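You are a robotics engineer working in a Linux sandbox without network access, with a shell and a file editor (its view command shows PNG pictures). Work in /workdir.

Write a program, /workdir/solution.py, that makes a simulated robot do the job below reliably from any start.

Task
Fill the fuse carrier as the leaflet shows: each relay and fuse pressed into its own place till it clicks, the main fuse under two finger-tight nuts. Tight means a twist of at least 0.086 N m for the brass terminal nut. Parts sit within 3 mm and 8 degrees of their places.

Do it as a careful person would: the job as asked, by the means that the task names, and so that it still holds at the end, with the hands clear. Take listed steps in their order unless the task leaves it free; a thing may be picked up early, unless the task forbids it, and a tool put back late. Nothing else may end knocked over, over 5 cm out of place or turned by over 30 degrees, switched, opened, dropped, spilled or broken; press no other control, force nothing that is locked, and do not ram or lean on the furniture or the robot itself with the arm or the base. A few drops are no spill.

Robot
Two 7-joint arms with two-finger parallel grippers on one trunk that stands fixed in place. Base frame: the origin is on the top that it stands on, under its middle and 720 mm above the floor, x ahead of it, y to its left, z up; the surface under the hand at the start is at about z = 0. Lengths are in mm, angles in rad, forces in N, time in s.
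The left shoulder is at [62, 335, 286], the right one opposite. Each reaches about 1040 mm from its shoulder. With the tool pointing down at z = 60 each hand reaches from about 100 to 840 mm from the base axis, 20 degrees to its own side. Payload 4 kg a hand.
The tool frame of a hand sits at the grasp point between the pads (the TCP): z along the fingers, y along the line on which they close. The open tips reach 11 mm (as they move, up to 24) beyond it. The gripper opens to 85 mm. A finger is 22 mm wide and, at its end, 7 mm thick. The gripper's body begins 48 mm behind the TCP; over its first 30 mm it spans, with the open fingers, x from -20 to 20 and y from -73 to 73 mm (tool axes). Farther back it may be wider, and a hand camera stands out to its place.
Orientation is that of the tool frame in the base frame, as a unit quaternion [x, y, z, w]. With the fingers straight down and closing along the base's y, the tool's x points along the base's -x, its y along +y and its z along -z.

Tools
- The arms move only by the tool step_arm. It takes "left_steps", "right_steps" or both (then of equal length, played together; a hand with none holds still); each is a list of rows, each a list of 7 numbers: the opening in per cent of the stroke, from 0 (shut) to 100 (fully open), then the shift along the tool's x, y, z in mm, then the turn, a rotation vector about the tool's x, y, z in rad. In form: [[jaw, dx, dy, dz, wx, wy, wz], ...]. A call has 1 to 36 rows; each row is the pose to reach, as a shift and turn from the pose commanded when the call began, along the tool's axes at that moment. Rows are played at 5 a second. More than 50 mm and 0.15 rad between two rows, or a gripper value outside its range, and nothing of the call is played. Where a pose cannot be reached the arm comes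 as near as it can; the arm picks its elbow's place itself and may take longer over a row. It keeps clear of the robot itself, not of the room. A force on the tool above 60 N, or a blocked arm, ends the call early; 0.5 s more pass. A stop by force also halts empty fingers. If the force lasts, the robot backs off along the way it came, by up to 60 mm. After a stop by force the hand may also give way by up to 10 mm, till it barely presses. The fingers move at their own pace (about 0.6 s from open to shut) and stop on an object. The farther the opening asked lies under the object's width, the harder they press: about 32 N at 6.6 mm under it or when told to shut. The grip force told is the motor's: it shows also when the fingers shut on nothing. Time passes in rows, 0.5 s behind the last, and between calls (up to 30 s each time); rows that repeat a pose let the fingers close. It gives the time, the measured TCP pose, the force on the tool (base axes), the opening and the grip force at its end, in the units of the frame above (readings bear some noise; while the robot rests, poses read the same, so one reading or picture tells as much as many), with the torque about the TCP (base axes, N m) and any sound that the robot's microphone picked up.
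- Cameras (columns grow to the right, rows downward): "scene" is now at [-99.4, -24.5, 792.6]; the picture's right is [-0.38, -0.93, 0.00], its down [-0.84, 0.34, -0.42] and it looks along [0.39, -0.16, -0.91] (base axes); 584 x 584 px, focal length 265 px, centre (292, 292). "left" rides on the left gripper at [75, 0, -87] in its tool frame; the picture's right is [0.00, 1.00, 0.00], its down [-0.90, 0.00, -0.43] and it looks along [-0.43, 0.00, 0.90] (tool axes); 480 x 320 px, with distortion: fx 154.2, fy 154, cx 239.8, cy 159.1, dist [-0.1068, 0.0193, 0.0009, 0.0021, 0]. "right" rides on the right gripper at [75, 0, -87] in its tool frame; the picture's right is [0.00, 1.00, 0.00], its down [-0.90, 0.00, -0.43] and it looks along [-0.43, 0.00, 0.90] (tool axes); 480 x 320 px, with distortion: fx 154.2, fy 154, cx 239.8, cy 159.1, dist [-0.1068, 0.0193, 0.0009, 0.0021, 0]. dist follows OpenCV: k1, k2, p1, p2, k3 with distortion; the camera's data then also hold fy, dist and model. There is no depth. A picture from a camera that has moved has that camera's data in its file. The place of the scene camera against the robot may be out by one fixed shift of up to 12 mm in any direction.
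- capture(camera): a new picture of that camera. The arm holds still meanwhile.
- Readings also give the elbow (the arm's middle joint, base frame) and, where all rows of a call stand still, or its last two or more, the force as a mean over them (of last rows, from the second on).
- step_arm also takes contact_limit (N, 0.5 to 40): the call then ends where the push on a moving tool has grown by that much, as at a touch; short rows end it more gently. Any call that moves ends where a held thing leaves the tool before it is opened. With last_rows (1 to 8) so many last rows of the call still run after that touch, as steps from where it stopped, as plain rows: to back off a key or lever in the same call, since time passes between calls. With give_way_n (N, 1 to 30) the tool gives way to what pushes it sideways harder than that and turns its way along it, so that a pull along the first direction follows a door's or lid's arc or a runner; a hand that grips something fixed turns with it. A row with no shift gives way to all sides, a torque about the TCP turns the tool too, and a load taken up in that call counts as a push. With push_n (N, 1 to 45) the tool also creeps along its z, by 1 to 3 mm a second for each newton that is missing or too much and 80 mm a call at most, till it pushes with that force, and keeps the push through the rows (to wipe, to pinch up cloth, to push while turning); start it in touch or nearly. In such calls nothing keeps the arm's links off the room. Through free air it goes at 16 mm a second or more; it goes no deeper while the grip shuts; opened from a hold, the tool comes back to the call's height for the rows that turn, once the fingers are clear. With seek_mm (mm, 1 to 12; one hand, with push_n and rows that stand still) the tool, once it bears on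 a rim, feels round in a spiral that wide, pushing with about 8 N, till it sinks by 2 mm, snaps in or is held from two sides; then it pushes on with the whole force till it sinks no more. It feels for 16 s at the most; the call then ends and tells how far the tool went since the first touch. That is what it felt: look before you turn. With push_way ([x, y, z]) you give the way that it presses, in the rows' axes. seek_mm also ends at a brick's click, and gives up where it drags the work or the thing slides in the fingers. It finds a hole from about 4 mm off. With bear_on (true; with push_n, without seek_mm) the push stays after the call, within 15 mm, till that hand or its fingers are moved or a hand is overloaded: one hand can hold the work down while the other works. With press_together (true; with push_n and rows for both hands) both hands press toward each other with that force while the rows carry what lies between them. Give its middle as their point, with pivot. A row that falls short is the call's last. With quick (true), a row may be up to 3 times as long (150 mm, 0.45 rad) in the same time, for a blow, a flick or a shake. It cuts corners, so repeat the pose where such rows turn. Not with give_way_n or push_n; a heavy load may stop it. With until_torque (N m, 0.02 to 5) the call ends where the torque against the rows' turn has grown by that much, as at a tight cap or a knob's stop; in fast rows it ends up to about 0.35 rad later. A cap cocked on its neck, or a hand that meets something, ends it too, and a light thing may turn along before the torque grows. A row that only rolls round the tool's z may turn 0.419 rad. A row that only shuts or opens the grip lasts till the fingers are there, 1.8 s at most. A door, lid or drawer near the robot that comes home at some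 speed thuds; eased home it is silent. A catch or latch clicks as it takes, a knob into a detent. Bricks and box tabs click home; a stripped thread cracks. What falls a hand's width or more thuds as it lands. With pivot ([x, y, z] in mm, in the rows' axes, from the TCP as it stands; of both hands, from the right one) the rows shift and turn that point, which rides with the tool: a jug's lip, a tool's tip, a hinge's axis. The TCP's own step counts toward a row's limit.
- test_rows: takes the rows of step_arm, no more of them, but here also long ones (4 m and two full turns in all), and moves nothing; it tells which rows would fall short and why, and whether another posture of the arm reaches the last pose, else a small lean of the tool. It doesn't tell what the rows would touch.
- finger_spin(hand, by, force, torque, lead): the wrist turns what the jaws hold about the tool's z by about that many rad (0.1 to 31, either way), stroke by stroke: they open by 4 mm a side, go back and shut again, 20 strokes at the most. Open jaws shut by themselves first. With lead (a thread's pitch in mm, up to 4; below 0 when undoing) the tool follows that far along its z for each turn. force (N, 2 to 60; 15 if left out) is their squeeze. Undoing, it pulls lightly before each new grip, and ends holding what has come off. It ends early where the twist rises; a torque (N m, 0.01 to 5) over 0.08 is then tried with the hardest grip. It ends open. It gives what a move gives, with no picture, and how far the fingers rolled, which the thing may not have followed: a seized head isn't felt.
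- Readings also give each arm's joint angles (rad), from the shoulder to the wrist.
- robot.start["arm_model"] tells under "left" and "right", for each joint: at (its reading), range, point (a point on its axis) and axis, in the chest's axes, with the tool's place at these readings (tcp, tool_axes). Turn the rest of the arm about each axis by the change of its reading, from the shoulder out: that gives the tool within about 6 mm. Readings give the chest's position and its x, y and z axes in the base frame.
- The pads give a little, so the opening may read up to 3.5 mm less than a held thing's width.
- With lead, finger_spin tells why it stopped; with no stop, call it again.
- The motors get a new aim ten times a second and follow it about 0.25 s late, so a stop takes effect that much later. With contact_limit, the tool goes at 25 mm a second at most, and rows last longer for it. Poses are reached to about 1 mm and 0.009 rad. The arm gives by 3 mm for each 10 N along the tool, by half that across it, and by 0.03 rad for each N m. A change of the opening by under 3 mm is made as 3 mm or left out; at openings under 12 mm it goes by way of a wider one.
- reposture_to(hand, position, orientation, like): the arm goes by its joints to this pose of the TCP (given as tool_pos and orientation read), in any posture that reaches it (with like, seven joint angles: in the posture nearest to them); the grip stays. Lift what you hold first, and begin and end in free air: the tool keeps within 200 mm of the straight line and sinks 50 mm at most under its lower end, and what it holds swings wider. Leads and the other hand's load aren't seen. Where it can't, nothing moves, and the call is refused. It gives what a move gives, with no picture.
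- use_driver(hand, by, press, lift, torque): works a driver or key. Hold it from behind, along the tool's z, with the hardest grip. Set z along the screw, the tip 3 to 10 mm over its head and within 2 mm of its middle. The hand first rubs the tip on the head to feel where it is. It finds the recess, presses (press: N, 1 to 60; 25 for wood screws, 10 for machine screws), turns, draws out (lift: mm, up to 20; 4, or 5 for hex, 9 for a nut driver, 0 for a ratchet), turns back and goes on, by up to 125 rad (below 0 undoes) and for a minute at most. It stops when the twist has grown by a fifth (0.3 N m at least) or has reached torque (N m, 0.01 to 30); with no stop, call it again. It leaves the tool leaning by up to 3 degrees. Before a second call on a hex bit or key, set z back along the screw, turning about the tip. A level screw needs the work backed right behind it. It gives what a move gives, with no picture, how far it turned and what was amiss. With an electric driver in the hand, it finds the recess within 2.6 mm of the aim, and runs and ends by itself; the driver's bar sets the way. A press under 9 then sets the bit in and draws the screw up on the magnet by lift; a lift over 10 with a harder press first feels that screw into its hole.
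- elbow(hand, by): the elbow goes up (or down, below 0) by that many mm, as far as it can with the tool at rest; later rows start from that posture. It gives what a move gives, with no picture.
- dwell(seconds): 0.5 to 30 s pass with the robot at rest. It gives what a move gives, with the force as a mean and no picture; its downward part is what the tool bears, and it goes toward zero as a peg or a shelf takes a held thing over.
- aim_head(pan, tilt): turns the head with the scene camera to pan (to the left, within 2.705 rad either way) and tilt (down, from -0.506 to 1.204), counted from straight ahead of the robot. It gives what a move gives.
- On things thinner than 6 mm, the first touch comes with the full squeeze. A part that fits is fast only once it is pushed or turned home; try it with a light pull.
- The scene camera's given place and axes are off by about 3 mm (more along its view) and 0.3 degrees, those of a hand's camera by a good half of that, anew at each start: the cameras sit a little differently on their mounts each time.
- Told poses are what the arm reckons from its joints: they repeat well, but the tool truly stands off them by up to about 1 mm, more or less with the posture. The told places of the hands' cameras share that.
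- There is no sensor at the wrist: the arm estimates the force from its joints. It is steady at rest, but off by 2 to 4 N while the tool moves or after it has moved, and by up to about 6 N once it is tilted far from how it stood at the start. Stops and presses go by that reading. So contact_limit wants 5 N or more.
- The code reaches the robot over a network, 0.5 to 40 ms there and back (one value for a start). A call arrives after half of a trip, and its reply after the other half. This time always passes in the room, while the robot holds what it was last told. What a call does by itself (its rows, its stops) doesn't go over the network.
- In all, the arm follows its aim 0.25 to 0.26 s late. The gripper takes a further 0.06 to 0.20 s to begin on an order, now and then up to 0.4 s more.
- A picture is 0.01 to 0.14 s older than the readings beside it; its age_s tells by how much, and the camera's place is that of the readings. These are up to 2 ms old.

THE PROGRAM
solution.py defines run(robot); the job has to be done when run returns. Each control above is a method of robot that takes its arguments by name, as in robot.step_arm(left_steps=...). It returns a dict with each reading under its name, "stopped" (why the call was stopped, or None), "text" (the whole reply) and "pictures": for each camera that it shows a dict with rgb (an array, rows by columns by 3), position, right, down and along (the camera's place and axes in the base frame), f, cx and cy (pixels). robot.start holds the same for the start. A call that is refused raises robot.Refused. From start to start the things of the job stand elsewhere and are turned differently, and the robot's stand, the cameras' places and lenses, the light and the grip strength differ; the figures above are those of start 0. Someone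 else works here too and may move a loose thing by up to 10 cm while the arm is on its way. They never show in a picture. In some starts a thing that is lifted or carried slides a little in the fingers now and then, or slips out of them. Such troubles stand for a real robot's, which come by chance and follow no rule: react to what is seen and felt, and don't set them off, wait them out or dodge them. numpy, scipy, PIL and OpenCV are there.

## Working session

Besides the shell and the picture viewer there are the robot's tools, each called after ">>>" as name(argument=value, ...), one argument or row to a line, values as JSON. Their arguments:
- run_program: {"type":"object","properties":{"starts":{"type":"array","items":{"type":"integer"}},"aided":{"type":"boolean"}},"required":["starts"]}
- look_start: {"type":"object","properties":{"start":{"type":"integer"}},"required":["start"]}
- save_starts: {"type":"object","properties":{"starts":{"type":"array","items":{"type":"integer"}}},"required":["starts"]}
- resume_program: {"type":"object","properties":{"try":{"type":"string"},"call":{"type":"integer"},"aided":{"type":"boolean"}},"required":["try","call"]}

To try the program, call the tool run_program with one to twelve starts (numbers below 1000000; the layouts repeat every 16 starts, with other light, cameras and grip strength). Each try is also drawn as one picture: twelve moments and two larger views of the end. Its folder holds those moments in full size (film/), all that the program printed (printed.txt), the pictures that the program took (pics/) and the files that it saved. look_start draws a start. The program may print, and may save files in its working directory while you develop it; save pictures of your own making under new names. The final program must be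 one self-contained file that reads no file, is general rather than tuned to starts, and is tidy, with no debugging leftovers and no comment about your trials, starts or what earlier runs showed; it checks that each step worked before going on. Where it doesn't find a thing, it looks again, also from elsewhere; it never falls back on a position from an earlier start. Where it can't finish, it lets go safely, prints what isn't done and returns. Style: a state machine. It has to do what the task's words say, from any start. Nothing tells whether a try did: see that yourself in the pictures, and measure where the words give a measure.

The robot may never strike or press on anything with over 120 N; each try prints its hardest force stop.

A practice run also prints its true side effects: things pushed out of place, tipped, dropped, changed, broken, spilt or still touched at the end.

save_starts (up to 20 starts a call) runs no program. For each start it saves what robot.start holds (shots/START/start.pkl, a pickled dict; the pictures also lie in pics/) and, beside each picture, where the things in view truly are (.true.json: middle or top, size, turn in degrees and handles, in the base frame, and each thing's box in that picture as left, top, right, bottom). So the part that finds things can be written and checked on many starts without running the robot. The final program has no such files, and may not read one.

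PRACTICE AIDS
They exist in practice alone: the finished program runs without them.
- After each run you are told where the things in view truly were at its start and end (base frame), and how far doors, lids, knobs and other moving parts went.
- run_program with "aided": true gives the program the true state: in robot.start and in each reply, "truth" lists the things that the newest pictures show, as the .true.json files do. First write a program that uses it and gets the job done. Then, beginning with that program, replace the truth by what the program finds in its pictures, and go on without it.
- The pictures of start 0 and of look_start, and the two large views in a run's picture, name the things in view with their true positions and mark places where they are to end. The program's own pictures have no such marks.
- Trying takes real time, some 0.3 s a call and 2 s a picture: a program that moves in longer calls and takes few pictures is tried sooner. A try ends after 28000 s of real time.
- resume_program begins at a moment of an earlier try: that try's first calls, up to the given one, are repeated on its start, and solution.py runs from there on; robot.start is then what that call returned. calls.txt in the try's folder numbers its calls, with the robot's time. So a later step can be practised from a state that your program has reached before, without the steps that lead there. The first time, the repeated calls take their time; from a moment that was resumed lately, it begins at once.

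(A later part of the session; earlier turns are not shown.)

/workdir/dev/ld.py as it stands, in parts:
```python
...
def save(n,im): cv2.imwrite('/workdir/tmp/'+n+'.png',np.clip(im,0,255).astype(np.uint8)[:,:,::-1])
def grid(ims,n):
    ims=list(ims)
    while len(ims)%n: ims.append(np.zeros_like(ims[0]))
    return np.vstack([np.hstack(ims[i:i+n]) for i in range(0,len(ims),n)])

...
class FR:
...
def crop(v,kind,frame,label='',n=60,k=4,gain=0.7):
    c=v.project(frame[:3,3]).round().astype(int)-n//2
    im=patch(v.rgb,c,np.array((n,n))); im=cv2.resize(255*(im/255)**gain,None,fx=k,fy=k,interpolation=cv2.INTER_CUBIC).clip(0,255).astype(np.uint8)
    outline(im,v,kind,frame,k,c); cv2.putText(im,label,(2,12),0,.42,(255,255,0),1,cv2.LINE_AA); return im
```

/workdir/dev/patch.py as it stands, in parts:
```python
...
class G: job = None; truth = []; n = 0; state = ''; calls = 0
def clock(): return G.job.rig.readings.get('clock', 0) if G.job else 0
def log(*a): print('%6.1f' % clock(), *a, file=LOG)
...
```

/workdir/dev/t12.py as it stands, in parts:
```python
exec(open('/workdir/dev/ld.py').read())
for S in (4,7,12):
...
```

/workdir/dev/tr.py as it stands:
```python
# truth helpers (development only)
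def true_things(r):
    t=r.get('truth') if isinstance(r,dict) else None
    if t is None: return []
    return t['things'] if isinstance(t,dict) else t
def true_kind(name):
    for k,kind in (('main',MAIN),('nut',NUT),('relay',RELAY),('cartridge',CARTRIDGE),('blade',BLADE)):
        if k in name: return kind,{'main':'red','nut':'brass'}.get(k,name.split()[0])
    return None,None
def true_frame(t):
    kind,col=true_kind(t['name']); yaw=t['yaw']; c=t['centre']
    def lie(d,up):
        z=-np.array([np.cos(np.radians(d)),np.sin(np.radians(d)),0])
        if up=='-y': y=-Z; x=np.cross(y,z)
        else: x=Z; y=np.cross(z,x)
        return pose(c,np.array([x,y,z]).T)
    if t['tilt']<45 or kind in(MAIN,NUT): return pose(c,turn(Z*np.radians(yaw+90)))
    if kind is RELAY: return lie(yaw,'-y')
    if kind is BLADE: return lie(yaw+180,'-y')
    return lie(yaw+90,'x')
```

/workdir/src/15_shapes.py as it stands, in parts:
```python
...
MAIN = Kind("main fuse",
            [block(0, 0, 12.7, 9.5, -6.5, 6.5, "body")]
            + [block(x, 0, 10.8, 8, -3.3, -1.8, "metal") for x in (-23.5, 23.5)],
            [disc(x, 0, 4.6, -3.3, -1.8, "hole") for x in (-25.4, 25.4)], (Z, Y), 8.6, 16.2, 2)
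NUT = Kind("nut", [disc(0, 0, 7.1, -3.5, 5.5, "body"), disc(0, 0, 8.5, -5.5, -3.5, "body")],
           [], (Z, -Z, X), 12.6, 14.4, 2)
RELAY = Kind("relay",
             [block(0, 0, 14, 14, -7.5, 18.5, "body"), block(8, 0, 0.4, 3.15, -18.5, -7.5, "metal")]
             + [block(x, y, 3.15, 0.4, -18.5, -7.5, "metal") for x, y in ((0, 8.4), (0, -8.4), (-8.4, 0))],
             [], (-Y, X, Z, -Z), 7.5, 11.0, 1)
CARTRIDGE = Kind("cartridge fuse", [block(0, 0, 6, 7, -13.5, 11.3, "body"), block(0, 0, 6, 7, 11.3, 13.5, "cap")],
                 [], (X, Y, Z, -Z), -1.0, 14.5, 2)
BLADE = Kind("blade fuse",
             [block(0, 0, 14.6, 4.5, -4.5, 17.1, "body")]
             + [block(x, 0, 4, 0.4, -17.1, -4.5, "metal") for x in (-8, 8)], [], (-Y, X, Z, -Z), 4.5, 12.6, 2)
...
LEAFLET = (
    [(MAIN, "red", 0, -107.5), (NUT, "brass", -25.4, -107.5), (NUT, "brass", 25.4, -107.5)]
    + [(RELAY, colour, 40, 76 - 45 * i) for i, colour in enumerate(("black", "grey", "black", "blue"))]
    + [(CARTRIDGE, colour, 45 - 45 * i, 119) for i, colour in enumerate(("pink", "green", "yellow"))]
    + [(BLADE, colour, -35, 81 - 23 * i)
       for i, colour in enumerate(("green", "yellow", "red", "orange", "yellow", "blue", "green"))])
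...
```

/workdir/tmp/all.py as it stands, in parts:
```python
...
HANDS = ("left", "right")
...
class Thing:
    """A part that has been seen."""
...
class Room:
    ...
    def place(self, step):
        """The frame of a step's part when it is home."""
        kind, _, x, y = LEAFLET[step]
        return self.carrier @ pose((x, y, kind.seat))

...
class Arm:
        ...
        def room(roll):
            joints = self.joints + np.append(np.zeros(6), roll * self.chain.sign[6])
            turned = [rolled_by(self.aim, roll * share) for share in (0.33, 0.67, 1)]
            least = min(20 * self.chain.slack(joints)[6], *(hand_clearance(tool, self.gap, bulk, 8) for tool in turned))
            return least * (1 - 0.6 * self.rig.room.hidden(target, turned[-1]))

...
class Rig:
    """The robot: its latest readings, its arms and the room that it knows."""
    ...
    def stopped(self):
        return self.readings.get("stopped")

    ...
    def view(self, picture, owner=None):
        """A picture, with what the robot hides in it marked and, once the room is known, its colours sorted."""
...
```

```bash
cd /workdir; head -120 runs/011_start1/log.txt | cut -c1-230
```

```text
   0.0 STATE survey  step None  cpu 1
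   0.0 STATE calibrate  step None  cpu 1
   3.8     #1 repost l 0  [219.3  97.  151.7] gap 85.2 F [ 1.5 -1.2  0.7] j7 2.09
   4.9     #2 step_a l 3  [219.5  96.8 151.7] gap 85.2 F [ 1.4 -1.2  0.9] j7 2.09
   4.9     #3 look 0 left
  11.6     #4 repost l 0  [219.3  97.3 151.9] gap 85.2 F [-0.1 -1.   0. ] j7 0.04
  12.7     #5 step_a l 3  [219.3  97.3 151.9] gap 85.2 F [-0.2 -0.8 -0.1] j7 0.04
  12.7     #6 look 1 left
  19.4     #7 repost l 0  [219.1  96.9 151.8] gap 85.2 F [ 1.9 -1.9 -0.4] j7 -2.03
  20.5     #8 step_a l 3  [219.   96.9 151.8] gap 85.2 F [ 1.6 -1.8 -0.4] j7 -2.03
  20.5     #9 look 2 left
  20.5   carrier [9, 13, 13] [222.9  76.4  41.7] yaw 0.13 mount [ 2.   1.4 -4.4] [-0.  0. -0.] []
  22.9     #10 repost l 0  [414.8 236.8 199. ] gap 85.2 F [-0.2  0.5  0. ] j7 -2.03
  25.2     #11 repost r 0  [218.8  96.9 152. ] gap 85.2 F [-0.4 -2.2 -0.5] j7 2.07
  26.3     #12 step_a r 3  [218.8  96.9 152. ] gap 85.2 F [-0.3 -2.2 -0.4] j7 2.07
  26.3     #13 look 3 right
  33.1     #14 repost r 0  [219.2  96.9 152. ] gap 85.2 F [ 0.5 -2.1 -0.5] j7 0.01
  34.2     #15 step_a r 3  [219.1  96.9 151.9] gap 85.2 F [ 0.5 -2.1 -0.4] j7 0.01
  34.2     #16 look 4 right
  41.0     #17 repost r 0  [218.8  97.  152. ] gap 85.2 F [-0.4 -0.5  1.6] j7 -2.08
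  42.1     #18 step_a r 3  [218.8  97.  152. ] gap 85.2 F [-0.4 -0.6  1.6] j7 -2.08
  42.1     #19 look 5 right
  42.1   carrier [8, 10, 0] [223.3  75.1  42.3] yaw 0.07 mount [-1.1 -1.7  2.7] [0.1 0.  0. ] []
  42.1   + new green cartridge fuse m0.78 at [226.2 367.2   6. ] z[-0.58, 0.81, 0.0] |  err [-0.8  0.2  0. ] yaw -143.0 tilt 90
  42.1   + new pink cartridge fuse m0.74 at [ 84.4 125.3   6. ] z[0.71, 0.71, 0.0] |  err [-1.6 -0.7  0. ] yaw 132.0 tilt 90
  42.1   + new red blade fuse m1.03 at [137.7  82.6   4.5] z[-0.21, -0.98, 0.0] |  err [-1.3 -0.4 -3.5] yaw 169.0 tilt 90
  42.1   + new yellow cartridge fuse m0.94 at [312.7 363.    6. ] z[-0.05, 1.0, 0.0] |  err [-1.3  0.   0. ] yaw -177.0 tilt 90
  42.1   + new orange blade fuse m0.99 at [116.3 -12.2   4.5] z[0.99, -0.16, 0.0] |  err [ 0.3 -1.2 -0.5] yaw -10.0 tilt 90
  42.1   + new grey relay m0.69 at [269.7 307.8  14. ] z[-1.0, -0.05, 0.0] |  err [-0.3  0.8  0. ] yaw 4.0 tilt 90
  42.1   + new black relay m0.73 at [364.2 203.6  14. ] z[-1.0, 0.1, 0.0] |  err [ 7.2 -1.4 -0. ] yaw 163.0 tilt 90 WRONG
  42.1   + new red main fuse m1.04 at [390.9 -36.9   6.5] z[0.0, 0.0, 1.0] |  err [ 1.9  0.1 -0.5] yaw 142.0 tilt 0
  42.1   + new yellow blade fuse m0.98 at [390.9  36.7   4.5] z[0.63, -0.77, 0.0] |  err [ 0.9  1.7 -0.5] yaw 128.0 tilt 90
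  42.1   + new brass nut m0.88 at [363.4  96.    5.5] z[0.0, 0.0, 1.0] |  err [-0.6 -0.  -0.5] yaw -164.0 tilt 0
  42.1   + new green cartridge fuse m0.68 at [173.9 -90.9   6. ] z[-0.89, 0.46, 0.0] | orange blade fuse err [ 57.9 -79.9   1. ] yaw -10.0 tilt 90 WRONG
  42.1   + new brass nut m0.72 at [-10.7 248.6   5.5] z[0.0, 0.0, 1.0] |  err [-0.7 -0.4 -0.5] yaw -177.0 tilt 0
  42.1   + new yellow blade fuse m0.95 at [ 59.5 -69.7   4.5] z[-0.92, 0.4, 0.0] |  err [-1.5 -2.7 -0.5] yaw -25.0 tilt 90
  42.1   + new black relay m0.62 at [305.4  90.8  14. ] z[0.41, -0.91, 0.0] | brass terminal nut err [-58.6  -5.2   8. ] yaw -164.0 tilt 0 WRONG
  42.1 STATE next_step  step None  cpu 6
  42.1 STATE find red main fuse for (0, -108) step 0  cpu 6
  42.1 STATE inspect  step 0  cpu 6
  49.7     #20 repost r 0  [391.4 -37.4  96.3] gap 85.2 F [-1.  -1.1  0.7] j7 -2.64
  50.8     #21 step_a r 3  [391.1 -37.1  96.2] gap 85.2 F [-0.8 -1.2  0.5] j7 -2.64
  50.8     #22 look 6 right
  53.2     #23 step_a r 9  [390.8 -37.2  96.2] gap 85.2 F [ 0.4 -1.2 -0.2] j7 -2.08
  53.2     #24 look 7 right
  53.2   examine red main fuse [390.9 -36.9   6.5] -> red main fuse m1.08 at [389.6 -37.9   7.5] z[0.0, 0.0, 1.0] |  err [ 0.6 -0.9  0.5] yaw 142.0 tilt 0
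  53.2 STATE pick  step 0  cpu 7
  55.6     #25 repost r 0  [389.  -38.   96.6] gap 85.2 F [0.2 0.1 1.1] j7 -2.52
  57.1     #26 step_a r 2  [389.  -38.1  96.6] gap 33.6 F [0.3 0.  1. ] j7 -2.52
  60.6     #27 step_a r 13 {'contact_limit': 8} [389.7 -37.8  27. ] gap 33.6 F [-1.  -2.4  1.4] j7 -2.43
  62.1     #28 step_a r 3  [389.7 -37.7  27.1] gap 18.8 F [-1.  -2.4  1.8] j7 -2.43
  63.5     #29 step_a r 4  [389.  -37.8  97.2] gap 18.8 F [-0.9 -1.1 -0.2] j7 -2.52
  63.5 STATE carry  step 0 right cpu 8
  63.5   grasp w 19.0 tip [ 0.3  0.  -4.8] z [0.0, 0.0, -1.0] y [0.0, 1.0, 0.0] False
  63.5 STATE line_up  step 0 right cpu 8
  63.5   grasp w 19.0 tip [ 0.3  0.  -4.8] z [0.0, 0.0, -1.0] y [0.0, 1.0, 0.0] False
  63.5    refused reposture_to reposture_to was refused: it found no way there; nothing moved
  63.5 TROUBLE reposture_to was refused: it found no way there; nothing moved
  63.5 STATE recover  step 0 right cpu 8
  63.5 STATE carry  step 0 right cpu 8
  63.5   grasp w 19.0 tip [ 0.3  0.  -4.8] z [0.0, 0.0, -1.0] y [0.0, 1.0, 0.0] False
  63.5 STATE line_up  step 0 right cpu 8
  63.5   grasp w 19.0 tip [ 0.3  0.  -4.8] z [0.0, 0.0, -1.0] y [0.0, 1.0, 0.0] False
  66.2     #31 repost r 0  [367.7  20.7 164.2] gap 18.8 F [ 0.5 -0.6  0.3] j7 -1.83
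  68.5     #32 repost r 0  [223.2 -31.8 155.2] gap 18.8 F [-0.5 -1.3  0.2] j7 -1.26
  69.7     #33 step_a r 3  [223.2 -31.8 155.2] gap 18.8 F [-0.5 -1.4  0.3] j7 -1.26
  69.7     #34 look 8 right
  69.7   grip moved [ 9.   0.  -5.4] turned [ 0.  -2.9  0. ] red main fuse m1.08 at [232.4 -31.8 140.9] z[0.06, -0.0, 1.0] |  err [8.4 0.2 7.9] yaw -90.0 tilt 0 WRONG x[-1.0, -0.0, 0.06]
  69.7   carrier [29] [223.1  75.4  41.6] yaw -0.11 mount [0. 0. 0.] [0. 0. 0.] []
  69.7 STATE carry  step 0 right cpu 8
  69.7   grasp w 19.0 tip [  8.8  -0.  -10.6] z [-0.05, 0.0, -1.0] y [0.0, 1.0, 0.0] False
  69.7 STATE park  step 0 right cpu 8
  72.5     #35 repost r 0  [370.5 -60.3  96.3] gap 18.8 F [-0.3 -1.8  0.7] j7 -0.97
  76.2     #36 step_a r 13 {'contact_limit': 6} [370.  -60.4  29.2] gap 18.8 F [ 1.  -1.6  1.7] j7 -1.02 stopped in row 13 (right hand): the force on the tool changed by as much as was asked; the commanded pose now lies on the row
  77.5     #37 step_a r 3  [370.  -60.4  29.1] gap 30.8 F [ 1.3 -1.4  1. ] j7 -1.02
  78.8     #38 step_a r 4  [370.7 -59.8  96.4] gap 30.8 F [ 0.8 -0.9  1.1] j7 -0.96
  78.8 STATE inspect  step 0  cpu 9
  81.2     #39 repost r 0  [ 466.9 -274.7  172.5] gap 30.8 F [ 0.9 -1.1  0.1] j7 -0.96
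  84.0     #40 repost l 0  [379.4 -61.1 104.4] gap 85.2 F [ 0.3  2.2 -2. ] j7 -1.39
  85.1     #41 step_a l 3  [379.7 -60.7 104.7] gap 85.2 F [ 0.3  2.1 -2.1] j7 -1.39
  85.1     #42 look 9 left
  87.5     #43 step_a l 9  [380.1 -60.2 104.9] gap 85.2 F [ 1.4 -1.3 -0.7] j7 -0.79
  87.5     #44 look 10 left
  87.5   examine red main fuse [379.9 -60.4  15.4] -> red main fuse m1.01 at [372.2 -59.7   7.5] z[0.0, 0.0, 1.0] |  err [0.2 0.3 0.5] yaw -90.0 tilt 0
  87.5   + new blue blade fuse m0.91 at [ 351.8 -226.1    4.5] z[-0.87, -0.5, 0.0] |  err [ 0.8 -0.1 -0.5] yaw 31.0 tilt 90
  87.5 STATE pick  step 0  cpu 9
  90.0     #45 repost l 0  [372.5 -60.   97.1] gap 85.2 F [-1.3  0.3 -1.6] j7 -1.27
  91.5     #46 step_a l 2  [372.4 -60.   97. ] gap 32.8 F [-1.4  0.1 -1.4] j7 -1.27
  95.1     #47 step_a l 13 {'contact_limit': 8} [372.3 -59.3  26.8] gap 32.8 F [-0.8 -0.9  0.5] j7 -1.32
  96.6     #48 step_a l 3  [372.3 -59.3  26.8] gap 18.8 F [-0.8 -0.9  0.5] j7 -1.32
  97.9     #49 step_a l 4  [372.1 -59.8  97.4] gap 18.8 F [ 1.  -1.1 -1.1] j7 -1.26
  97.9 STATE carry  step 0 left cpu 9
  97.9   grasp w 19.0 tip [ 0.1  0.  -5.1] z [0.0, 0.0, -1.0] y [0.0, -1.0, -0.0] False
  97.9 STATE line_up  step 0 left cpu 10
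  97.9   grasp w 19.0 tip [ 0.1  0.  -5.1] z [0.0, 0.0, -1.0] y [0.0, -1.0, -0.0] False
  99.4     #50 repost l 0  [223.4 -31.5 155.1] gap 18.8 F [ 0.6 -1.5 -3.2] j7 -1.48
 100.5     #51 step_a l 3  [223.3 -31.6 155.2] gap 18.8 F [ 1.1 -1.8 -2.8] j7 -1.48
 100.5     #52 look 11 left
 100.5   grip moved [ 4.   0.  -0.8] turned [-0.  -6.9 -0. ] red main fuse m1.01 at [227.2 -31.6 136.7] z[0.12, 0.0, 0.99] |  err [4.2 0.4 1.7] yaw -90.0 tilt 0 x[0.99, 0.0, -0.12]
 100.5   carrier [28] [222.7  76.5  42. ] yaw 0.19 mount [0. 0. 0.] [0. 0. 0.] []
 100.5 STATE carry  step 0 left cpu 10
 100.5   grasp w 19.0 tip [-3.2  0.  -6.3] z [0.12, 0.0, -0.99] y [0.0, -1.0, -0.0] False
 100.5 STATE line_up  step 0 left cpu 10
 100.5   grasp w 19.0 tip [-3.2  0.  -6.3] z [0.12, 0.0, -0.99] y [0.0, -1.0, -0.0] False
 101.8     #53 repost l 0  [217.3 -31.6 153.3] gap 18.8 F [-0.5  0.2 -0.4] j7 -1.66
 102.9     #54 step_a l 3  [217.2 -31.8 153.5] gap 18.8 F [-1.   0.7 -1. ] j7 -1.66
 102.9     #55 look 12 left
 102.9   grip moved [-0.  0. -0.] turned [0.  0.6 0. ] red main fuse m1.01 at [223.3 -31.9 135.7] z[-0.01, 0.0, 1.0] |  err [3.3 0.1 2.7] yaw -90.0 tilt 7 x[1.0, 0.0, 0.01]
 102.9   carrier [28] [222.7  76.4  42. ] yaw 0.22 mount [0. 0. 0.] [0. 0. 0.] []
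 104.4     #56 step_a l 4  [217.2 -31.2  89.9] gap 18.8 F [-0.1  1.1  0.5] j7 -1.76
 104.4 STATE lay_on_studs  step 0 left cpu 10
 105.7     #57 step_a l 14 {'contact_limit': 6} [217.  -31.3  87.9] gap 18.8 F [-0.3  2.5  1.4] j7 -1.76 stopped in row 4 (left hand): the force on the tool changed by as much as was asked; the commanded pose now lies on the row's
 113.1     #58 step_a l 10 {'push_n': 12, 'seek_mm': 4} [222.  -30.2  72.1] gap 18.8 F [-0.5  1.9  2.2] j7 -1.69 the left tool went since the first touch: [4.8, 1.4, -15.7] stopped in row 10 (left hand): it sank and bears again, o
 114.4     #59 step_a l 5 {'contact_limit': 6} [221.9 -30.5  72.1] gap 18.8 F [-2.   1.4  2.2] j7 -1.69 stopped in row 3 (left hand): the force on the tool changed by as much as was asked; the commanded pose now lies on the row's 
 131.5     #60 step_a l 10 {'push_n': 12, 'seek_mm': 4} [220.6 -30.1  72.2] gap 18.8 F [ 8.7 -7.2  8.1] j7 -1.68 the left tool went since the first touch: [-1.0, 0.5, 0.3]
 132.6     #61 step_a l 5 {'contact_limit': 6} [220.9 -30.1  72. ] gap 18.8 F [ 0.8 -0.1 -0.3] j7 -1.67 stopped in row 3 (left hand): the force on the tool changed by as much as was asked; the commanded pose now lies on the row's 
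 147.6     #62 step_a l 10 {'push_n': 12, 'seek_mm': 4} [221.9 -31.7  70.8] gap 18.8 F [ 0.3 -0.1 -1. ] j7 -1.60 the left tool went since the first touch: [0.9, -1.5, -1.1] stopped in row 10 (left hand): it sank and bears again, o
 148.7     #63 step_a l 4 {'contact_limit': 6} [221.9 -31.7  70.8] gap 18.8 F [ 0.5 -0.1 -1. ] j7 -1.60 stopped in row 3 (left hand): the force on the tool changed by as much as was asked; the commanded pose now lies on the row's 
 148.7 TROUBLE it stays 2 mm over its seat
 148.7 STATE recover  step 0 left cpu 10
```

```bash
cd /workdir; grep -n -B7 -m3 "refused rep" runs/011_start2/log.txt | cut -c1-170; echo; grep -A60 "STATE find black relay" runs/011_start2/log.txt | grep -v "grasp w\|STATE rec\|TROUBLE" | head -50 | cut -c1-170
```

```text
553- 607.8     #329 repost r 0  [ 239.9 -199.8  881.7] gap 38.8 F [-0.5  2.7 -0.2] j7 -0.23
554- 607.8 TROUBLE the right arm didn't get there: another posture
555- 607.8 STATE recover  step 3 left cpu 46
556- 607.8 STATE carry  step 3 left cpu 46
557- 607.8   grasp w 28.0 tip [ 0.2 -0.   4. ] z [0.0, -0.0, -1.0] y [-0.0, -1.0, 0.0] False
558- 607.8 STATE line_up  step 3 left cpu 46
559- 607.8   grasp w 28.0 tip [ 0.2 -0.   4. ] z [0.0, -0.0, -1.0] y [-0.0, -1.0, 0.0] False
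560: 607.8    refused reposture_to reposture_to was refused: it found no way there; nothing moved
561- 607.8 TROUBLE reposture_to was refused: it found no way there; nothing moved
562- 607.8 STATE recover  step 3 left cpu 46
563- 607.8 STATE carry  step 3 left cpu 46
564- 607.8   grasp w 28.0 tip [ 0.2 -0.   4. ] z [0.0, -0.0, -1.0] y [-0.0, -1.0, 0.0] False
565- 607.8 STATE line_up  step 3 left cpu 46
566- 607.8   grasp w 28.0 tip [ 0.2 -0.   4. ] z [0.0, -0.0, -1.0] y [-0.0, -1.0, 0.0] False
567: 607.8    refused reposture_to reposture_to was refused: it found no way there; nothing moved
568- 607.8 TROUBLE reposture_to was refused: it found no way there; nothing moved
569- 607.8 STATE recover  step 3 left cpu 46
570- 607.8 STATE carry  step 3 left cpu 46
571- 607.8   grasp w 28.0 tip [ 0.2 -0.   4. ] z [0.0, -0.0, -1.0] y [-0.0, -1.0, 0.0] False
572- 607.8 STATE line_up  step 3 left cpu 46
573- 607.8   grasp w 28.0 tip [ 0.2 -0.   4. ] z [0.0, -0.0, -1.0] y [-0.0, -1.0, 0.0] False
574: 607.8    refused reposture_to reposture_to was refused: it found no way there; nothing moved

 532.7 STATE find black relay for (40, 76) step 3  cpu 42
 532.7 STATE inspect  step 3  cpu 42
 536.6     #290 repost l 0  [400.  450.7 358. ] gap 29.2 F [1.4 0.7 1.5] j7 -1.24
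 539.5     #291 repost r 0  [216.5 224.5 100.7] gap 30.8 F [ 1.1 -1.2  0.6] j7 -2.83
 540.6     #292 step_a r 3  [217.1 224.7 100.9] gap 30.8 F [ 1.5 -1.3  0.8] j7 -2.82
 540.6     #293 look 52 right
 543.0     #294 step_a r 9  [217.2 224.3 100.9] gap 30.8 F [ 0.6 -0.8 -1.4] j7 -2.21
 543.0     #295 look 53 right
 543.0   examine black relay [218.9 229.9  14. ] -> black relay m0.97 at [222.1 220.5  14. ] z[-0.83, 0.56, 0.0] |  err [ 1.1 -0.5  0. ] yaw -37.0 tilt 90
 543.0   - gone black relay [233.1 133.4  14. ]
 543.0   + new black relay m0.86 at [232.1 126.4  14. ] z[0.94, 0.35, 0.0] |  err [-0.9  0.4  0. ] yaw -159.0 tilt 90
 543.0 STATE pick  step 3  cpu 43
 545.0     #296 repost r 0  [248.6 280.4 179.2] gap 30.8 F [-1.4  0.7  0.2] j7 -2.01
 546.4     #297 repost r 0  [218.1 223.1 101.3] gap 30.8 F [-0.9 -0.1  0.3] j7 -1.77
 547.7     #298 step_a r 2  [218.1 223.2 101.4] gap 42.0 F [-1.   0.   0.3] j7 -1.77
 551.2     #299 step_a r 13 {'contact_limit': 8} [217.6 223.1  30.7] gap 42.0 F [ 0.1 -1.4  0.3] j7 -1.75
 552.7     #300 step_a r 3  [217.6 222.9  31.4] gap 28.4 F [-0.4 -0.9 -0.4] j7 -1.75
 554.0     #301 step_a r 4  [217.8 222.8 101.1] gap 28.4 F [ 0.5 -1.4 -0.4] j7 -1.77
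 554.0 STATE carry  step 3 right cpu 43
 554.0 STATE hand_over  step 3 right cpu 44
 556.3     #302 repost r 0  [260.6 195.6  96.4] gap 0.0 F [ 5.4 -3.3  0.4] j7 -1.75 stopped (right hand): the held thing left the tool; the commanded pose is now the meas
 556.3 STATE find black relay for (40, 76) step 3  cpu 44
 556.3 STATE inspect  step 3  cpu 44
 558.0     #303 repost r 0  [264.4 174.3 131.6] gap 0.0 F [-0.9  0.1  1.3] j7 -1.40
 560.1     #304 repost r 0  [237.8 128.6 101.1] gap 0.0 F [-0.8 -0.3  0.7] j7 -0.91
 561.3     #305 step_a r 3  [238.  128.4 101. ] gap 0.0 F [-0.6 -0.3  0.8] j7 -0.91
 561.3     #306 look 54 right
 563.6     #307 step_a r 9  [237.5 127.8 101.2] gap 0.0 F [-0.8 -1.7 -0.4] j7 -1.48
 563.6     #308 look 55 right
 563.6   examine black relay [232.1 126.4  14. ] -> black relay m0.91 at [234.5 126.8  13.5] z[0.93, 0.35, 0.04] |  err [ 1.5  0.8 -0.5] yaw -159.0 tilt 90
 563.6 STATE pick  step 3  cpu 44
 565.5     #309 repost r 0  [209.7 146.  143.1] gap 0.0 F [ 1.  -1.7  0.1] j7 -1.31
 567.1     #310 repost r 0  [239.2 128.  100.9] gap 0.0 F [-0.6 -2.3  0.6] j7 -1.00
 568.4     #311 step_a r 2  [239.2 128.  100.8] gap 42.4 F [-0.5 -2.4  0.7] j7 -1.00
 571.9     #312 step_a r 13 {'contact_limit': 8} [239.3 128.6  30.2] gap 42.4 F [-0.7 -1.1  0.9] j7 -1.02
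 573.4     #313 step_a r 3  [239.3 128.7  31.4] gap 28.0 F [-0.6 -1.5  2.9] j7 -1.02
 574.7     #314 step_a r 4  [238.9 127.8 100.9] gap 28.0 F [-0.7 -1.1  0. ] j7 -0.99
 574.7 STATE carry  step 3 right cpu 44
 574.7 STATE hand_over  step 3 right cpu 45
 578.1     #315 repost r 0  [263.8 219.  139.6] gap 28.0 F [ 0.6  0.  -0.2] j7 -1.54
 579.3     #316 step_a l 2  [400.  450.6 358. ] gap 42.0 F [1.7 0.7 1.4] j7 -1.24
 587.6     #317 repost l 0  [314.3 279.5 178.4] gap 42.0 F [-3.5  0.9 -3.7] j7 1.42
 587.6     #318 look 56 right
 587.6     #319 look 57 left
 587.6   grip moved [-2.5 -0.  -0.2] turned [ 0. -0.  0.] black relay m0.91 at [271.3 217.2 122. ] z[0.46, 0.65, 0.61] |  err [ 0.3 -0.8  0. ] yaw -163.0 tilt 55 x[0.6, -
 588.7     #320 step_a l 2  [314.3 279.5 178.4] gap 42.0 F [-3.5  0.9 -3.6] j7 1.42
 592.0     #321 step_a l 12 {'contact_limit': 8} [284.3 235.7 139. ] gap 42.0 F [-2.2  2.  -1.8] j7 1.44
 593.5     #322 step_a l 3  [284.4 235.8 139.2] gap 28.4 F [-2.4  1.6 -1.1] j7 1.44
 595.0     #323 step_a r 3  [263.8 218.9 139.5] gap 38.8 F [ 0.6 -0.1  0.1] j7 -1.55
 596.3     #324 step_a r 4  [217.5 204.7 190.5] gap 38.8 F [ 0.3  0.3 -0.7] j7 -1.49
```

```bash
cd /workdir; sed -n 544,554p runs/011_start2/log.txt | cut -c1-300; grep -h "#302" runs/011_start2/log.txt; grep -c "didn't get there" runs/011_start*/log.txt; grep -h -B4 "refused rep" runs/011_start3/log.txt | grep -v "grasp w\|TROUBLE\|recover\|carry" | cut -c1-150 | head -40
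```

```text
 596.3     #325 look 58 left
 596.3     #326 look 59 right
 596.3   grip moved [-0.3  0.  -0.5] turned [-0. -0. -0.] black relay m0.91 at [271.5 217.6 122.1] z[0.46, 0.65, 0.6] |  err [-0.5 -0.4  0.1] yaw -163.0 tilt 55 x[0.6, -0.73, 0.33]
 596.3 STATE carry  step 3 left cpu 45
 596.3   grasp w 28.0 tip [ 0.2 -0.   4. ] z [0.0, -0.0, -1.0] y [-0.0, -1.0, 0.0] False
 596.3 STATE line_up  step 3 left cpu 45
 596.3   grasp w 28.0 tip [ 0.2 -0.   4. ] z [0.0, -0.0, -1.0] y [-0.0, -1.0, 0.0] False
 599.0     #327 repost r 0  [196.8  37.5 294.3] gap 38.8 F [ 2.2 -0.3 -0.6] j7 -1.56
 601.6     #328 repost r 0  [215.6 -37.7 701.8] gap 38.8 F [ 0.7  0.7 -2.1] j7 -1.59
 607.8     #329 repost r 0  [ 239.9 -199.8  881.7] gap 38.8 F [-0.5  2.7 -0.2] j7 -0.23
 607.8 TROUBLE the right arm didn't get there: another posture
 556.3     #302 repost r 0  [260.6 195.6  96.4] gap 0.0 F [ 5.4 -3.3  0.4] j7 -1.75 stopped (right hand): the held thing left the tool; the commanded pose is now the measured one
runs/011_start1/log.txt:0
runs/011_start2/log.txt:2
runs/011_start3/log.txt:0
runs/011_start4/log.txt:0
  63.6 STATE line_up  step 0 right cpu 7
  65.9     #31 repost r 0  [531.5  75.5 253.9] gap 19.4 F [-0.5  0.9 -0.2] j7 -1.67
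  65.9    refused reposture_to reposture_to was refused: it found no way there; nothing moved
--
 262.6     #125 repost l 0  [540.6 186.6 325.2] gap 30.8 F [-0.5 -2.1 -0.5] j7 0.52
 264.5     #126 repost r 0  [ 494.1 -146.2  172.5] gap 18.6 F [-0.2 -0.1 -0.4] j7 -1.42
 266.7     #127 repost r 0  [463.   91.1 259.9] gap 18.6 F [ 0.8 -0.6  1.1] j7 -1.26
 266.7    refused reposture_to reposture_to was refused: it found no way there; nothing moved
--
 266.7 STATE line_up  step 0 right cpu 16
 266.7    refused reposture_to reposture_to was refused: it found no way there; nothing moved
--
 310.4 STATE line_up  step 0 left cpu 19
 310.4    refused reposture_to reposture_to was refused: it found no way there; nothing moved
--
 310.4 STATE line_up  step 0 left cpu 19
 310.4    refused reposture_to reposture_to was refused: it found no way there; nothing moved
--
 436.4 STATE line_up  step 0 right cpu 25
 439.0     #208 repost r 0  [442.2  29.  113.1] gap 18.6 F [-0.1 -1.1  1. ] j7 -2.15
 439.0    refused reposture_to reposture_to was refused: it found no way there; nothing moved
--
 439.0 STATE line_up  step 0 right cpu 25
 439.0    refused reposture_to reposture_to was refused: it found no way there; nothing moved
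--
 439.0 STATE line_up  step 0 right cpu 25
 439.0    refused reposture_to reposture_to was refused: it found no way there; nothing moved
--
 439.0 STATE line_up  step 0 right cpu 25
 439.0    refused reposture_to reposture_to was refused: it found no way there; nothing moved
--
 439.0 STATE line_up  step 0 right cpu 25
 439.0    refused reposture_to reposture_to was refused: it found no way there; nothing moved
--
 504.7 STATE line_up  step 1 right cpu 31
 509.5     #248 repost r 0  [528.  328.  390.7] gap 15.2 F [ 1.1 -0.5  3. ] j7 -0.73
 509.5    refused reposture_to reposture_to was refused: it found no way there; nothing moved
--
 714.4 STATE line_up  step 1 left cpu 35
 715.9     #309 repost r 0  [ 507.4 -363.3  272.6] gap 29.3 F [-0.6 -0.3 -1. ] j7 0.93
```

View /workdir/runs/011_start2/film.png

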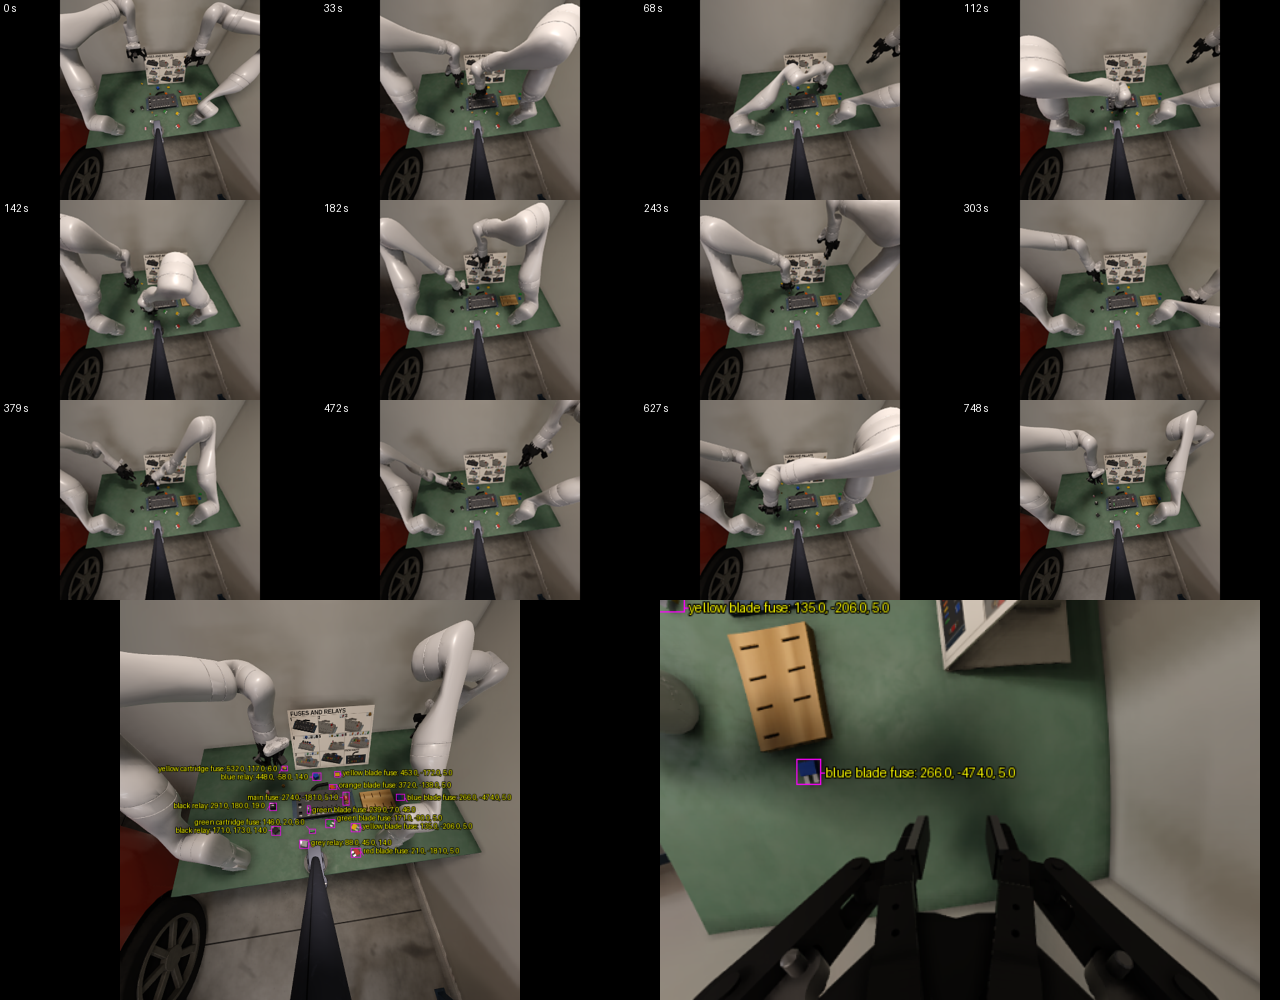

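```bash
cd /workdir; cat > dev/lg.sh <<'E'
#!/bin/bash
# usage: lg.sh run from to  (sim seconds)
awk -v a=$2 -v b=$3 '$1+0>=a && $1+0<=b' /workdir/runs/$1*/log.txt | grep -v "${4:-XXXX}" | sed -E "s/stopped( in row [0-9]+)? \((left|right) hand\):/STOP/; s/the force on the tool changed.*/touch/; s/; the commanded.*//; s/the (left|right) tool went since the first touch/went/; s/[{}']//g; s/ +/ /g; s/\[ /[/g; s/contact_limit: /cl/; s/step_a/s/; s/repost/R/" | cut -c1-${W:-200}
E
chmod +x dev/lg.sh; grep -n "STATE\|TROUBLE" runs/011_start2/log.txt | awk '{printf "%s:%s ", $2, ($3=="STATE"?$4:"!")}' | cut -c1-2500; echo; dev/lg.sh 011_start2 70 260 "grasp w\|+ new\|- gone" | head -90
```

```text
0.0:survey 0.0:calibrate 42.3:next_step 42.3:find 42.3:inspect 57.9:pick 69.2:carry 69.2:line_up 76.4:lay_on_studs 100.8:done 100.8:next_step 100.8:find 100.8:inspect 109.7:pick 120.6:! 120.6:recover 121.9:find 121.9:inspect 126.5:pick 143.5:carry 143.5:line_up 151.9:carry 151.9:park 164.1:inspect 171.9:pick 183.1:carry 183.1:line_up 196.7:run_down 201.7:tighten 206.4:! 206.4:recover 208.6:find 208.6:inspect 214.9:pick 224.8:! 224.8:recover 226.1:find 226.1:inspect 230.8:pick 240.8:! 240.8:recover 242.1:find 242.1:inspect 247.0:pick 260.2:! 260.2:recover 261.5:find 261.5:inspect 266.6:pick 280.6:! 280.6:recover 280.6:find 283.0:find 292.9:find 299.2:find 303.1:find 303.1:inspect 309.6:pick 320.7:! 320.7:recover 322.0:find 322.0:inspect 327.4:pick 347.1:carry 347.1:hand_over 367.6:! 367.6:recover 368.9:carry 368.9:hand_over 378.8:carry 378.8:park 394.4:inspect 400.6:pick 413.0:! 413.0:recover 414.3:find 414.3:inspect 419.6:pick 430.0:! 430.0:recover 431.3:find 431.3:inspect 436.6:pick 450.5:carry 450.5:hand_over 468.1:carry 468.1:line_up 482.2:run_down 483.5:! 483.5:recover 485.7:carry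 485.7:line_up 491.2:run_down 492.4:! 492.4:recover 494.6:carry 494.6:line_up 504.0:carry 504.0:park 513.9:inspect 518.2:pick 531.4:! 531.4:recover 532.7:give_up 532.7:next_step 532.7:find 532.7:inspect 543.0:pick 554.0:carry 554.0:hand_over 556.3:! 556.3:recover 556.3:find 556.3:inspect 563.6:pick 574.7:carry 574.7:hand_over 596.3:carry 596.3:line_up 607.8:! 607.8:recover 607.8:carry 607.8:line_up 607.8:! 607.8:recover 607.8:carry 607.8:line_up 607.8:! 607.8:recover 607.8:carry 607.8:line_up 607.8:! 607.8:recover 607.8:carry 607.8:line_up 607.8:! 607.8:recover 607.8:carry 607.8:line_up 607.8:! 607.8:recover 607.8:carry 607.8:line_up 607.8:! 607.8:recover 607.8:carry 607.8:line_up 607.8:! 607.8:recover 607.8:carry 607.8:line_up 607.8:! 607.8:recover 607.8:carry 607.8:line_up 607.8:! 607.8:recover 607.8:carry 607.8:line_up 607.8:! 607.8:recover 607.8:carry 607.8:line_up 607.8:! 607.8:recover 607.8:give_up 618.7:next_step 618.7:find 618.7:inspect 631.5:pick 642.1:carry 642.1:hand_over 659.1:carry 659.1:line_up 661.8:! 661.8:recover 661.8:carry 661.8:line_up 663.2:! 663.2:recover 663.2:carry 663.2:line_up 663.2:! 663.2:recover 663.2:carry 663.2:line_up 663.2:! 663.2:recover 663.2:carry 663.2:line_up 663.2:! 663.2:recover 663.2:carry 663.2:line_up 663.2:! 663.2:recover 663.2:carry 663.2:line_up 663.2:! 663.2:recover 663.2:carry 663.2:line_up 663.2:! 663.2:recover 663.2:carry 663.2

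 71.6 #31 R l 0 [273.2 -181.4 155.2] gap 19.2 F [-0.2 0.5 -0.4] j7 -1.10
 72.7 #32 s l 3 [272.8 -181.5 154.8] gap 19.2 F [-0.1 0.6 -0.5] j7 -1.10
 72.7 #33 look 8 left
 72.7 grip moved [0.8 0. 0. ] turned [0. -0. 0.] red main fuse m1.06 at [273.4 -181.5 135.5] z[-0.0, 0.0, 1.0] | err [0.4 0.5 0.5] yaw -90.0 tilt 3 x[1.0, 0.0, 0.0]
 72.7 carrier [28] [272.2 -72.6 42.1] yaw 0.00 mount [0. 0. 0.] [0. 0. 0.] []
 74.2 #34 s l 4 [271.6 -179.8 90.7] gap 19.2 F [0.1 0.3 0.3] j7 -1.09
 75.2 #35 s l 3 [271.8 -179.9 91.7] gap 19.2 F [0. 0.9 -0.2] j7 -1.09
 76.4 #36 s l 3 [272. -180.6 90.2] gap 19.2 F [0.2 1. 0.1] j7 -1.09
 76.4 STATE lay_on_studs step 0 left cpu 9
 78.1 #37 s l 13 cl6 [272.5 -180.5 84.4] gap 19.2 F [0.4 1. 1.3] j7 -1.09 STOP touch
 96.1 #38 s l 10 push_n: 12, seek_mm: 4 [274.5 -180.4 70.6] gap 18.8 F [-1.4 0.9 6.3] j7 -1.06 went: [1.9, 0.2, -1.1]
 97.3 #39 s l 3 cl6 [273.5 -180.3 70.5] gap 18.8 F [1.6 2.2 0.3] j7 -1.06 STOP touch
 98.6 #40 s l 3 [274.7 -180.4 70.3] gap 28.0 F [1.7 2.2 -0.7] j7 -1.06
 99.5 #41 s l 2 [272.5 -179.6 92.4] gap 28.0 F [0.1 1.7 -1. ] j7 -1.10
 100.8 #42 s l 4 [273.4 -180.9 154.9] gap 28.0 F [0.9 0.9 -0.5] j7 -1.11
 100.8 STATE done red main fuse for (0, -108) step 0 cpu 9
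 100.8 STATE next_step step 0 cpu 9
 100.8 STATE find brass nut for (-25, -108) step 1 cpu 9
 100.8 STATE inspect step 1 cpu 9
 104.5 #43 R l 0 [183.3 -79.8 153.1] gap 28.0 F [-1.7 -0.2 0.2] j7 -1.86
 106.2 #44 R l 0 [163. -18.8 91.3] gap 28.0 F [0.6 1.4 0.2] j7 -2.25
 107.3 #45 s l 3 [163.1 -19.1 91.4] gap 28.0 F [0.6 1.4 0.2] j7 -2.25
 107.3 #46 look 9 left
 109.7 #47 s l 9 [163.2 -19.2 90.9] gap 28.0 F [1.1 -0.1 1.6] j7 -1.70
 109.7 #48 look 10 left
 109.7 examine brass nut [180.9 36. 5.5] -> brass nut m0.98 at [181.3 34.2 15.5] z[0.0, 0.0, 1.0] | err [1.3 -0.8 9.5] yaw 63.0 tilt 0 WRONG
 109.7 STATE pick step 1 cpu 10
 111.9 #49 R l 0 [166.3 -24.5 114.2] gap 28.0 F [-1.3 0.5 -1.6] j7 -1.47
 113.3 #50 R l 0 [180.6 34.6 107.5] gap 28.0 F [-0.2 1.1 -1.5] j7 -1.26
 114.3 #51 s l 2 [181. 34.4 107.6] gap 30.8 F [0. 1.3 -1.1] j7 -1.26
 117.8 #52 s l 13 cl8 [181. 33.9 37.9] gap 30.8 F [1.1 0. -0.2] j7 -1.23
 119.3 #53 s l 3 [181. 33.9 37.9] gap 0.0 F [1.1 -0.1 -0.2] j7 -1.23
 120.6 #54 s l 2 [181.2 34.2 37.8] gap 30.8 F [1.5 0.7 -1. ] j7 -1.23
 120.6 TROUBLE the fingers shut at 0 mm, not at 17
 120.6 STATE recover step 1 cpu 10
 121.9 #55 s l 4 [181.5 34.2 107.9] gap 30.8 F [-0.7 0.1 -0.7] j7 -1.26
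 121.9 STATE find brass nut for (-25, -108) step 1 cpu 10
 121.9 STATE inspect step 1 cpu 10
 123.0 #56 R l 0 [160.9 36.1 104.9] gap 30.8 F [-0.2 0.5 0.2] j7 -1.13
 124.1 #57 s l 3 [161.4 36.1 104.7] gap 30.8 F [-0.3 0.6 0.2] j7 -1.13
 124.1 #58 look 11 left
 126.5 #59 s l 9 [161.4 36.2 104.7] gap 30.8 F [0.5 0.9 -0.6] j7 -0.57
 126.5 #60 look 12 left
 126.5 examine brass nut [181.3 34.2 15.5] -> brass nut m0.80 at [180.7 35. 9. ] z[-0.08, 0.04, 1.0] | err [0.7 -0. 3. ] yaw 63.0 tilt 0
 126.5 STATE pick step 1 cpu 11
 129.7 #61 R l 0 [325. 163.5 204.6] gap 30.8 F [-0.7 -1.5 0.2] j7 -0.59
 131.4 #62 R l 0 [420.1 184.2 120.4] gap 30.8 F [-0.7 -1.7 1.1] j7 -0.57
 134.3 #63 R r 0 [305.8 4.3 196.6] gap 85.2 F [0.6 -1. 0.5] j7 -1.34
 135.7 #64 R r 0 [178.8 35.7 101.3] gap 85.2 F [0.7 -1.8 1.2] j7 -1.16
 137.2 #65 s r 2 [178.9 35.6 101.2] gap 31.6 F [0.7 -2.1 1.3] j7 -1.15
 140.7 #66 s r 13 cl8 [179.1 36. 31.1] gap 31.6 F [0.8 -2. 1.9] j7 -1.09
 142.2 #67 s r 3 [179.1 36. 31.2] gap 14.8 F [0.3 -2.6 2.6] j7 -1.09
 143.5 #68 s r 4 [178.9 35.7 101.6] gap 14.8 F [0.7 -1. -0.2] j7 -1.16
 143.5 STATE carry step 1 right cpu 12
 143.5 STATE line_up step 1 right cpu 12
 145.6 #69 R r 0 [175.5 -91.7 110. ] gap 14.8 F [0.1 -1.5 1.3] j7 -0.65
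 150.8 #70 R r 0 [247.7 -181.4 169.7] gap 14.8 F [-0.8 -1.5 0.3] j7 0.88
 151.9 #71 s r 3 [247.7 -181.3 169.7] gap 14.8 F [-0.6 -1.3 0. ] j7 0.88
 151.9 #72 look 13 right
 151.9 grip moved [-3.4 0. 4.2] turned [-0. -0. 0.] brass nut m0.80 at [247.9 -184.9 143.2] z[-0.01, 0.0, 1.0] | err [-0.1 -2.9 -0.8] yaw 158.0 tilt 6 x[0.0, 1.0, -0.0]
 151.9 carrier [24] [272.4 -74.2 41.9] yaw 0.09 mount [0. 0. 0.] [0. 0. 0.] []
 151.9 STATE carry step 1 right cpu 12
 151.9 STATE park step 1 right cpu 12
 154.5 #73 R l 0 [452.4 365.3 226. ] gap 30.8 F [0. -0.5 -1.8] j7 -0.57
 157.7 #74 R r 0 [410.2 123.7 102.1] gap 14.8 F [0.1 -0.5 0. ] j7 0.74
 161.3 #75 s r 13 cl6 [410.2 123.7 31.9] gap 14.8 F [2. -0.9 2.6] j7 0.73
 162.8 #76 s r 3 [409.9 123.4 31.6] gap 28.8 F [1.4 -1.5 1.1] j7 0.73
 164.1 #77 s r 4 [409.6 123.3 102.6] gap 28.8 F [1.1 -1.7 0.1] j7 0.72
 164.1 STATE inspect step 1 cpu 12
 165.9 #78 R r 0 [514.5 -119.1 228.5] gap 28.8 F [1.2 -1.9 0.8] j7 0.70
 168.5 #79 R l 0 [410.2 120.4 98.2] gap 30.8 F [0.5 2. -1.3] j7 -0.39
 169.6 #80 s l 3 [410.1 120.4 98.1] gap 30.8 F [0.6 2. -1.3] j7 -0.39
 169.6 #81 look 14 left
 171.9 #82 s l 9 [410.7 120.3 97.8] gap 30.8 F [0.7 1.6 -1.7] j7 0.15
 171.9 #83 look 15 left
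 171.9 examine brass nut [410.3 120.2 5.4] -> brass nut m0.95 at [411.1 123.2 8. ] z[-0.16, 0.08, 0.98] | err [0.1 0.2 2. ] yaw 158.0 tilt 0
 171.9 STATE pick step 1 cpu 13
 175.9 #84 R l 0 [408. 125.1 99.8] gap 30.8 F [0. 1.9 -1.4] j7 0.24
 176.8 #85 s l 2 [408.1 125.1 99.8] gap 30.8 F [0. 1.8 -1.5] j7 0.24
 180.3 #86 s l 13 cl8 [407.3 124.8 30.2] gap 30.8 F [0.7 -0.1 -2.8] j7 -0.02
 181.8 #87 s l 3 [407.3 124.8 30.1] gap 15.2 F [0.7 0. -2.7] j7 -0.02
 183.1 #88 s l 4 [407.8 124.8 99.9] gap 15.2 F [-1. 0.2 -1.1] j7 0.24
 183.1 STATE carry step 1 left cpu 13
 183.1 STATE line_up step 1 left cpu 13
 184.9 #89 R r 0 [479.3 -304.5 358.9] gap 28.8 F [1.1 0. 0.6] j7 0.70
 187.8 #90 R l 0 [448.2 99.2 118.6] gap 15.2 F [0.2 1.9 -1.1] j7 -0.54
 194.1 #91 R l 0 [247.7 -181.5 170.2] gap 13.2 F [-1.8 2. -1.3] j7 -2.48
 195.2 #92 s l 3 [247.6 -181.5 170.1] gap 13.2 F [-1.8 2. -1.3] j7 -2.48
 195.2 #93 look 16 left
 195.2 grip moved [0. 0. 2.8] turned [-0. 0. -0.] brass nut m0.95 at [247.5 -181.6 144.8] z[0.0, -0.0, 1.0] | err [-0.5 -1.6 1.8] yaw -2.0 tilt 8 x[-1.0, -0.0, 0.0]
```

```bash
cd /workdir; cat > dev/rec.py <<'E'
# rebuilds recorded looks
exec(open('/workdir/dev/ld.py').read())
KINDS={k.name:k for k in (MAIN,NUT,RELAY,CARTRIDGE,BLADE)}
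def looks(run):
    f=open(glob.glob('/workdir/runs/%s*/looks.pkl'%run)[0],'rb'); out=[]
    while True:
        try: out.append(pickle.load(f))
        except EOFError: return out
def thing_of(p):
    if not p: return None
    t=Thing(KINDS[p[0]],p[1],p[2].copy(),p[3]); t.blur,t.examined=p[4:6]; return t
def pic_of(rec): return {**rec['picture'],'rgb':cv2.imdecode(rec['picture']['rgb'],-1)}
def rig_at(rec,mounts=None):
    rig=Rig(FR(rec['readings'])); room=rig.room
    room.bench,room.carrier,room.leaflet,room.rack,loose,fitted=rec['room']
    room.loose=[thing_of(p) for p in loose]; room.fitted={s:Thing(*LEAFLET[s][:2],room.place(s)) for s in fitted}
    for i,(a,(m,tc,load,grip)) in enumerate(zip(rig.arms,rec['arms'])): a.mount_error,a.top_colour,a.load,a.grip=m if mounts is None else mounts[i],tc,thing_of(load),grip
    return rig
def view_of(rec,mounts=None):
    rig=rig_at(rec,mounts); return rig,rig.view(pic_of(rec),rig.arms[HANDS.index(rec['hand'])])
def near_truth(rec,p): return min(rec['truth'],key=lambda t:np.linalg.norm(np.array(t['centre'])-p)) if rec['truth'] else None
E
cat > dev/v1.py <<'E'
exec(open('/workdir/dev/rec.py').read())
ims=[]
for run,ns in (('011_start1',(8,11)),('011_start2',(8,13,16,56,57,58,59)),('011_start3',(8,)),('011_start4',(8,))):
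    L=looks(run)
    for n in ns:
        rig,v=view_of(L[n]); h=[a for a in rig.arms if a.load]
        if not h: continue
        t=h[0].load; im=crop(v,t.kind,t.frame,'%s %d'%(run[-1],n),n=90,k=4); ims.append(im)
L=looks('011_start2')
for r in L[60:]:
    if r['state'] in('hand_over','line_up') and len(ims)<16:
        rig,v=view_of(r); h=[a for a in rig.arms if a.load]; t=h[0].load; ims.append(crop(v,t.kind,t.frame,'2 %d'%r['n'],n=90,k=4))
save('a',grid(ims,4))
E
python3 dev/v1.py
```

```text
(no output)
```

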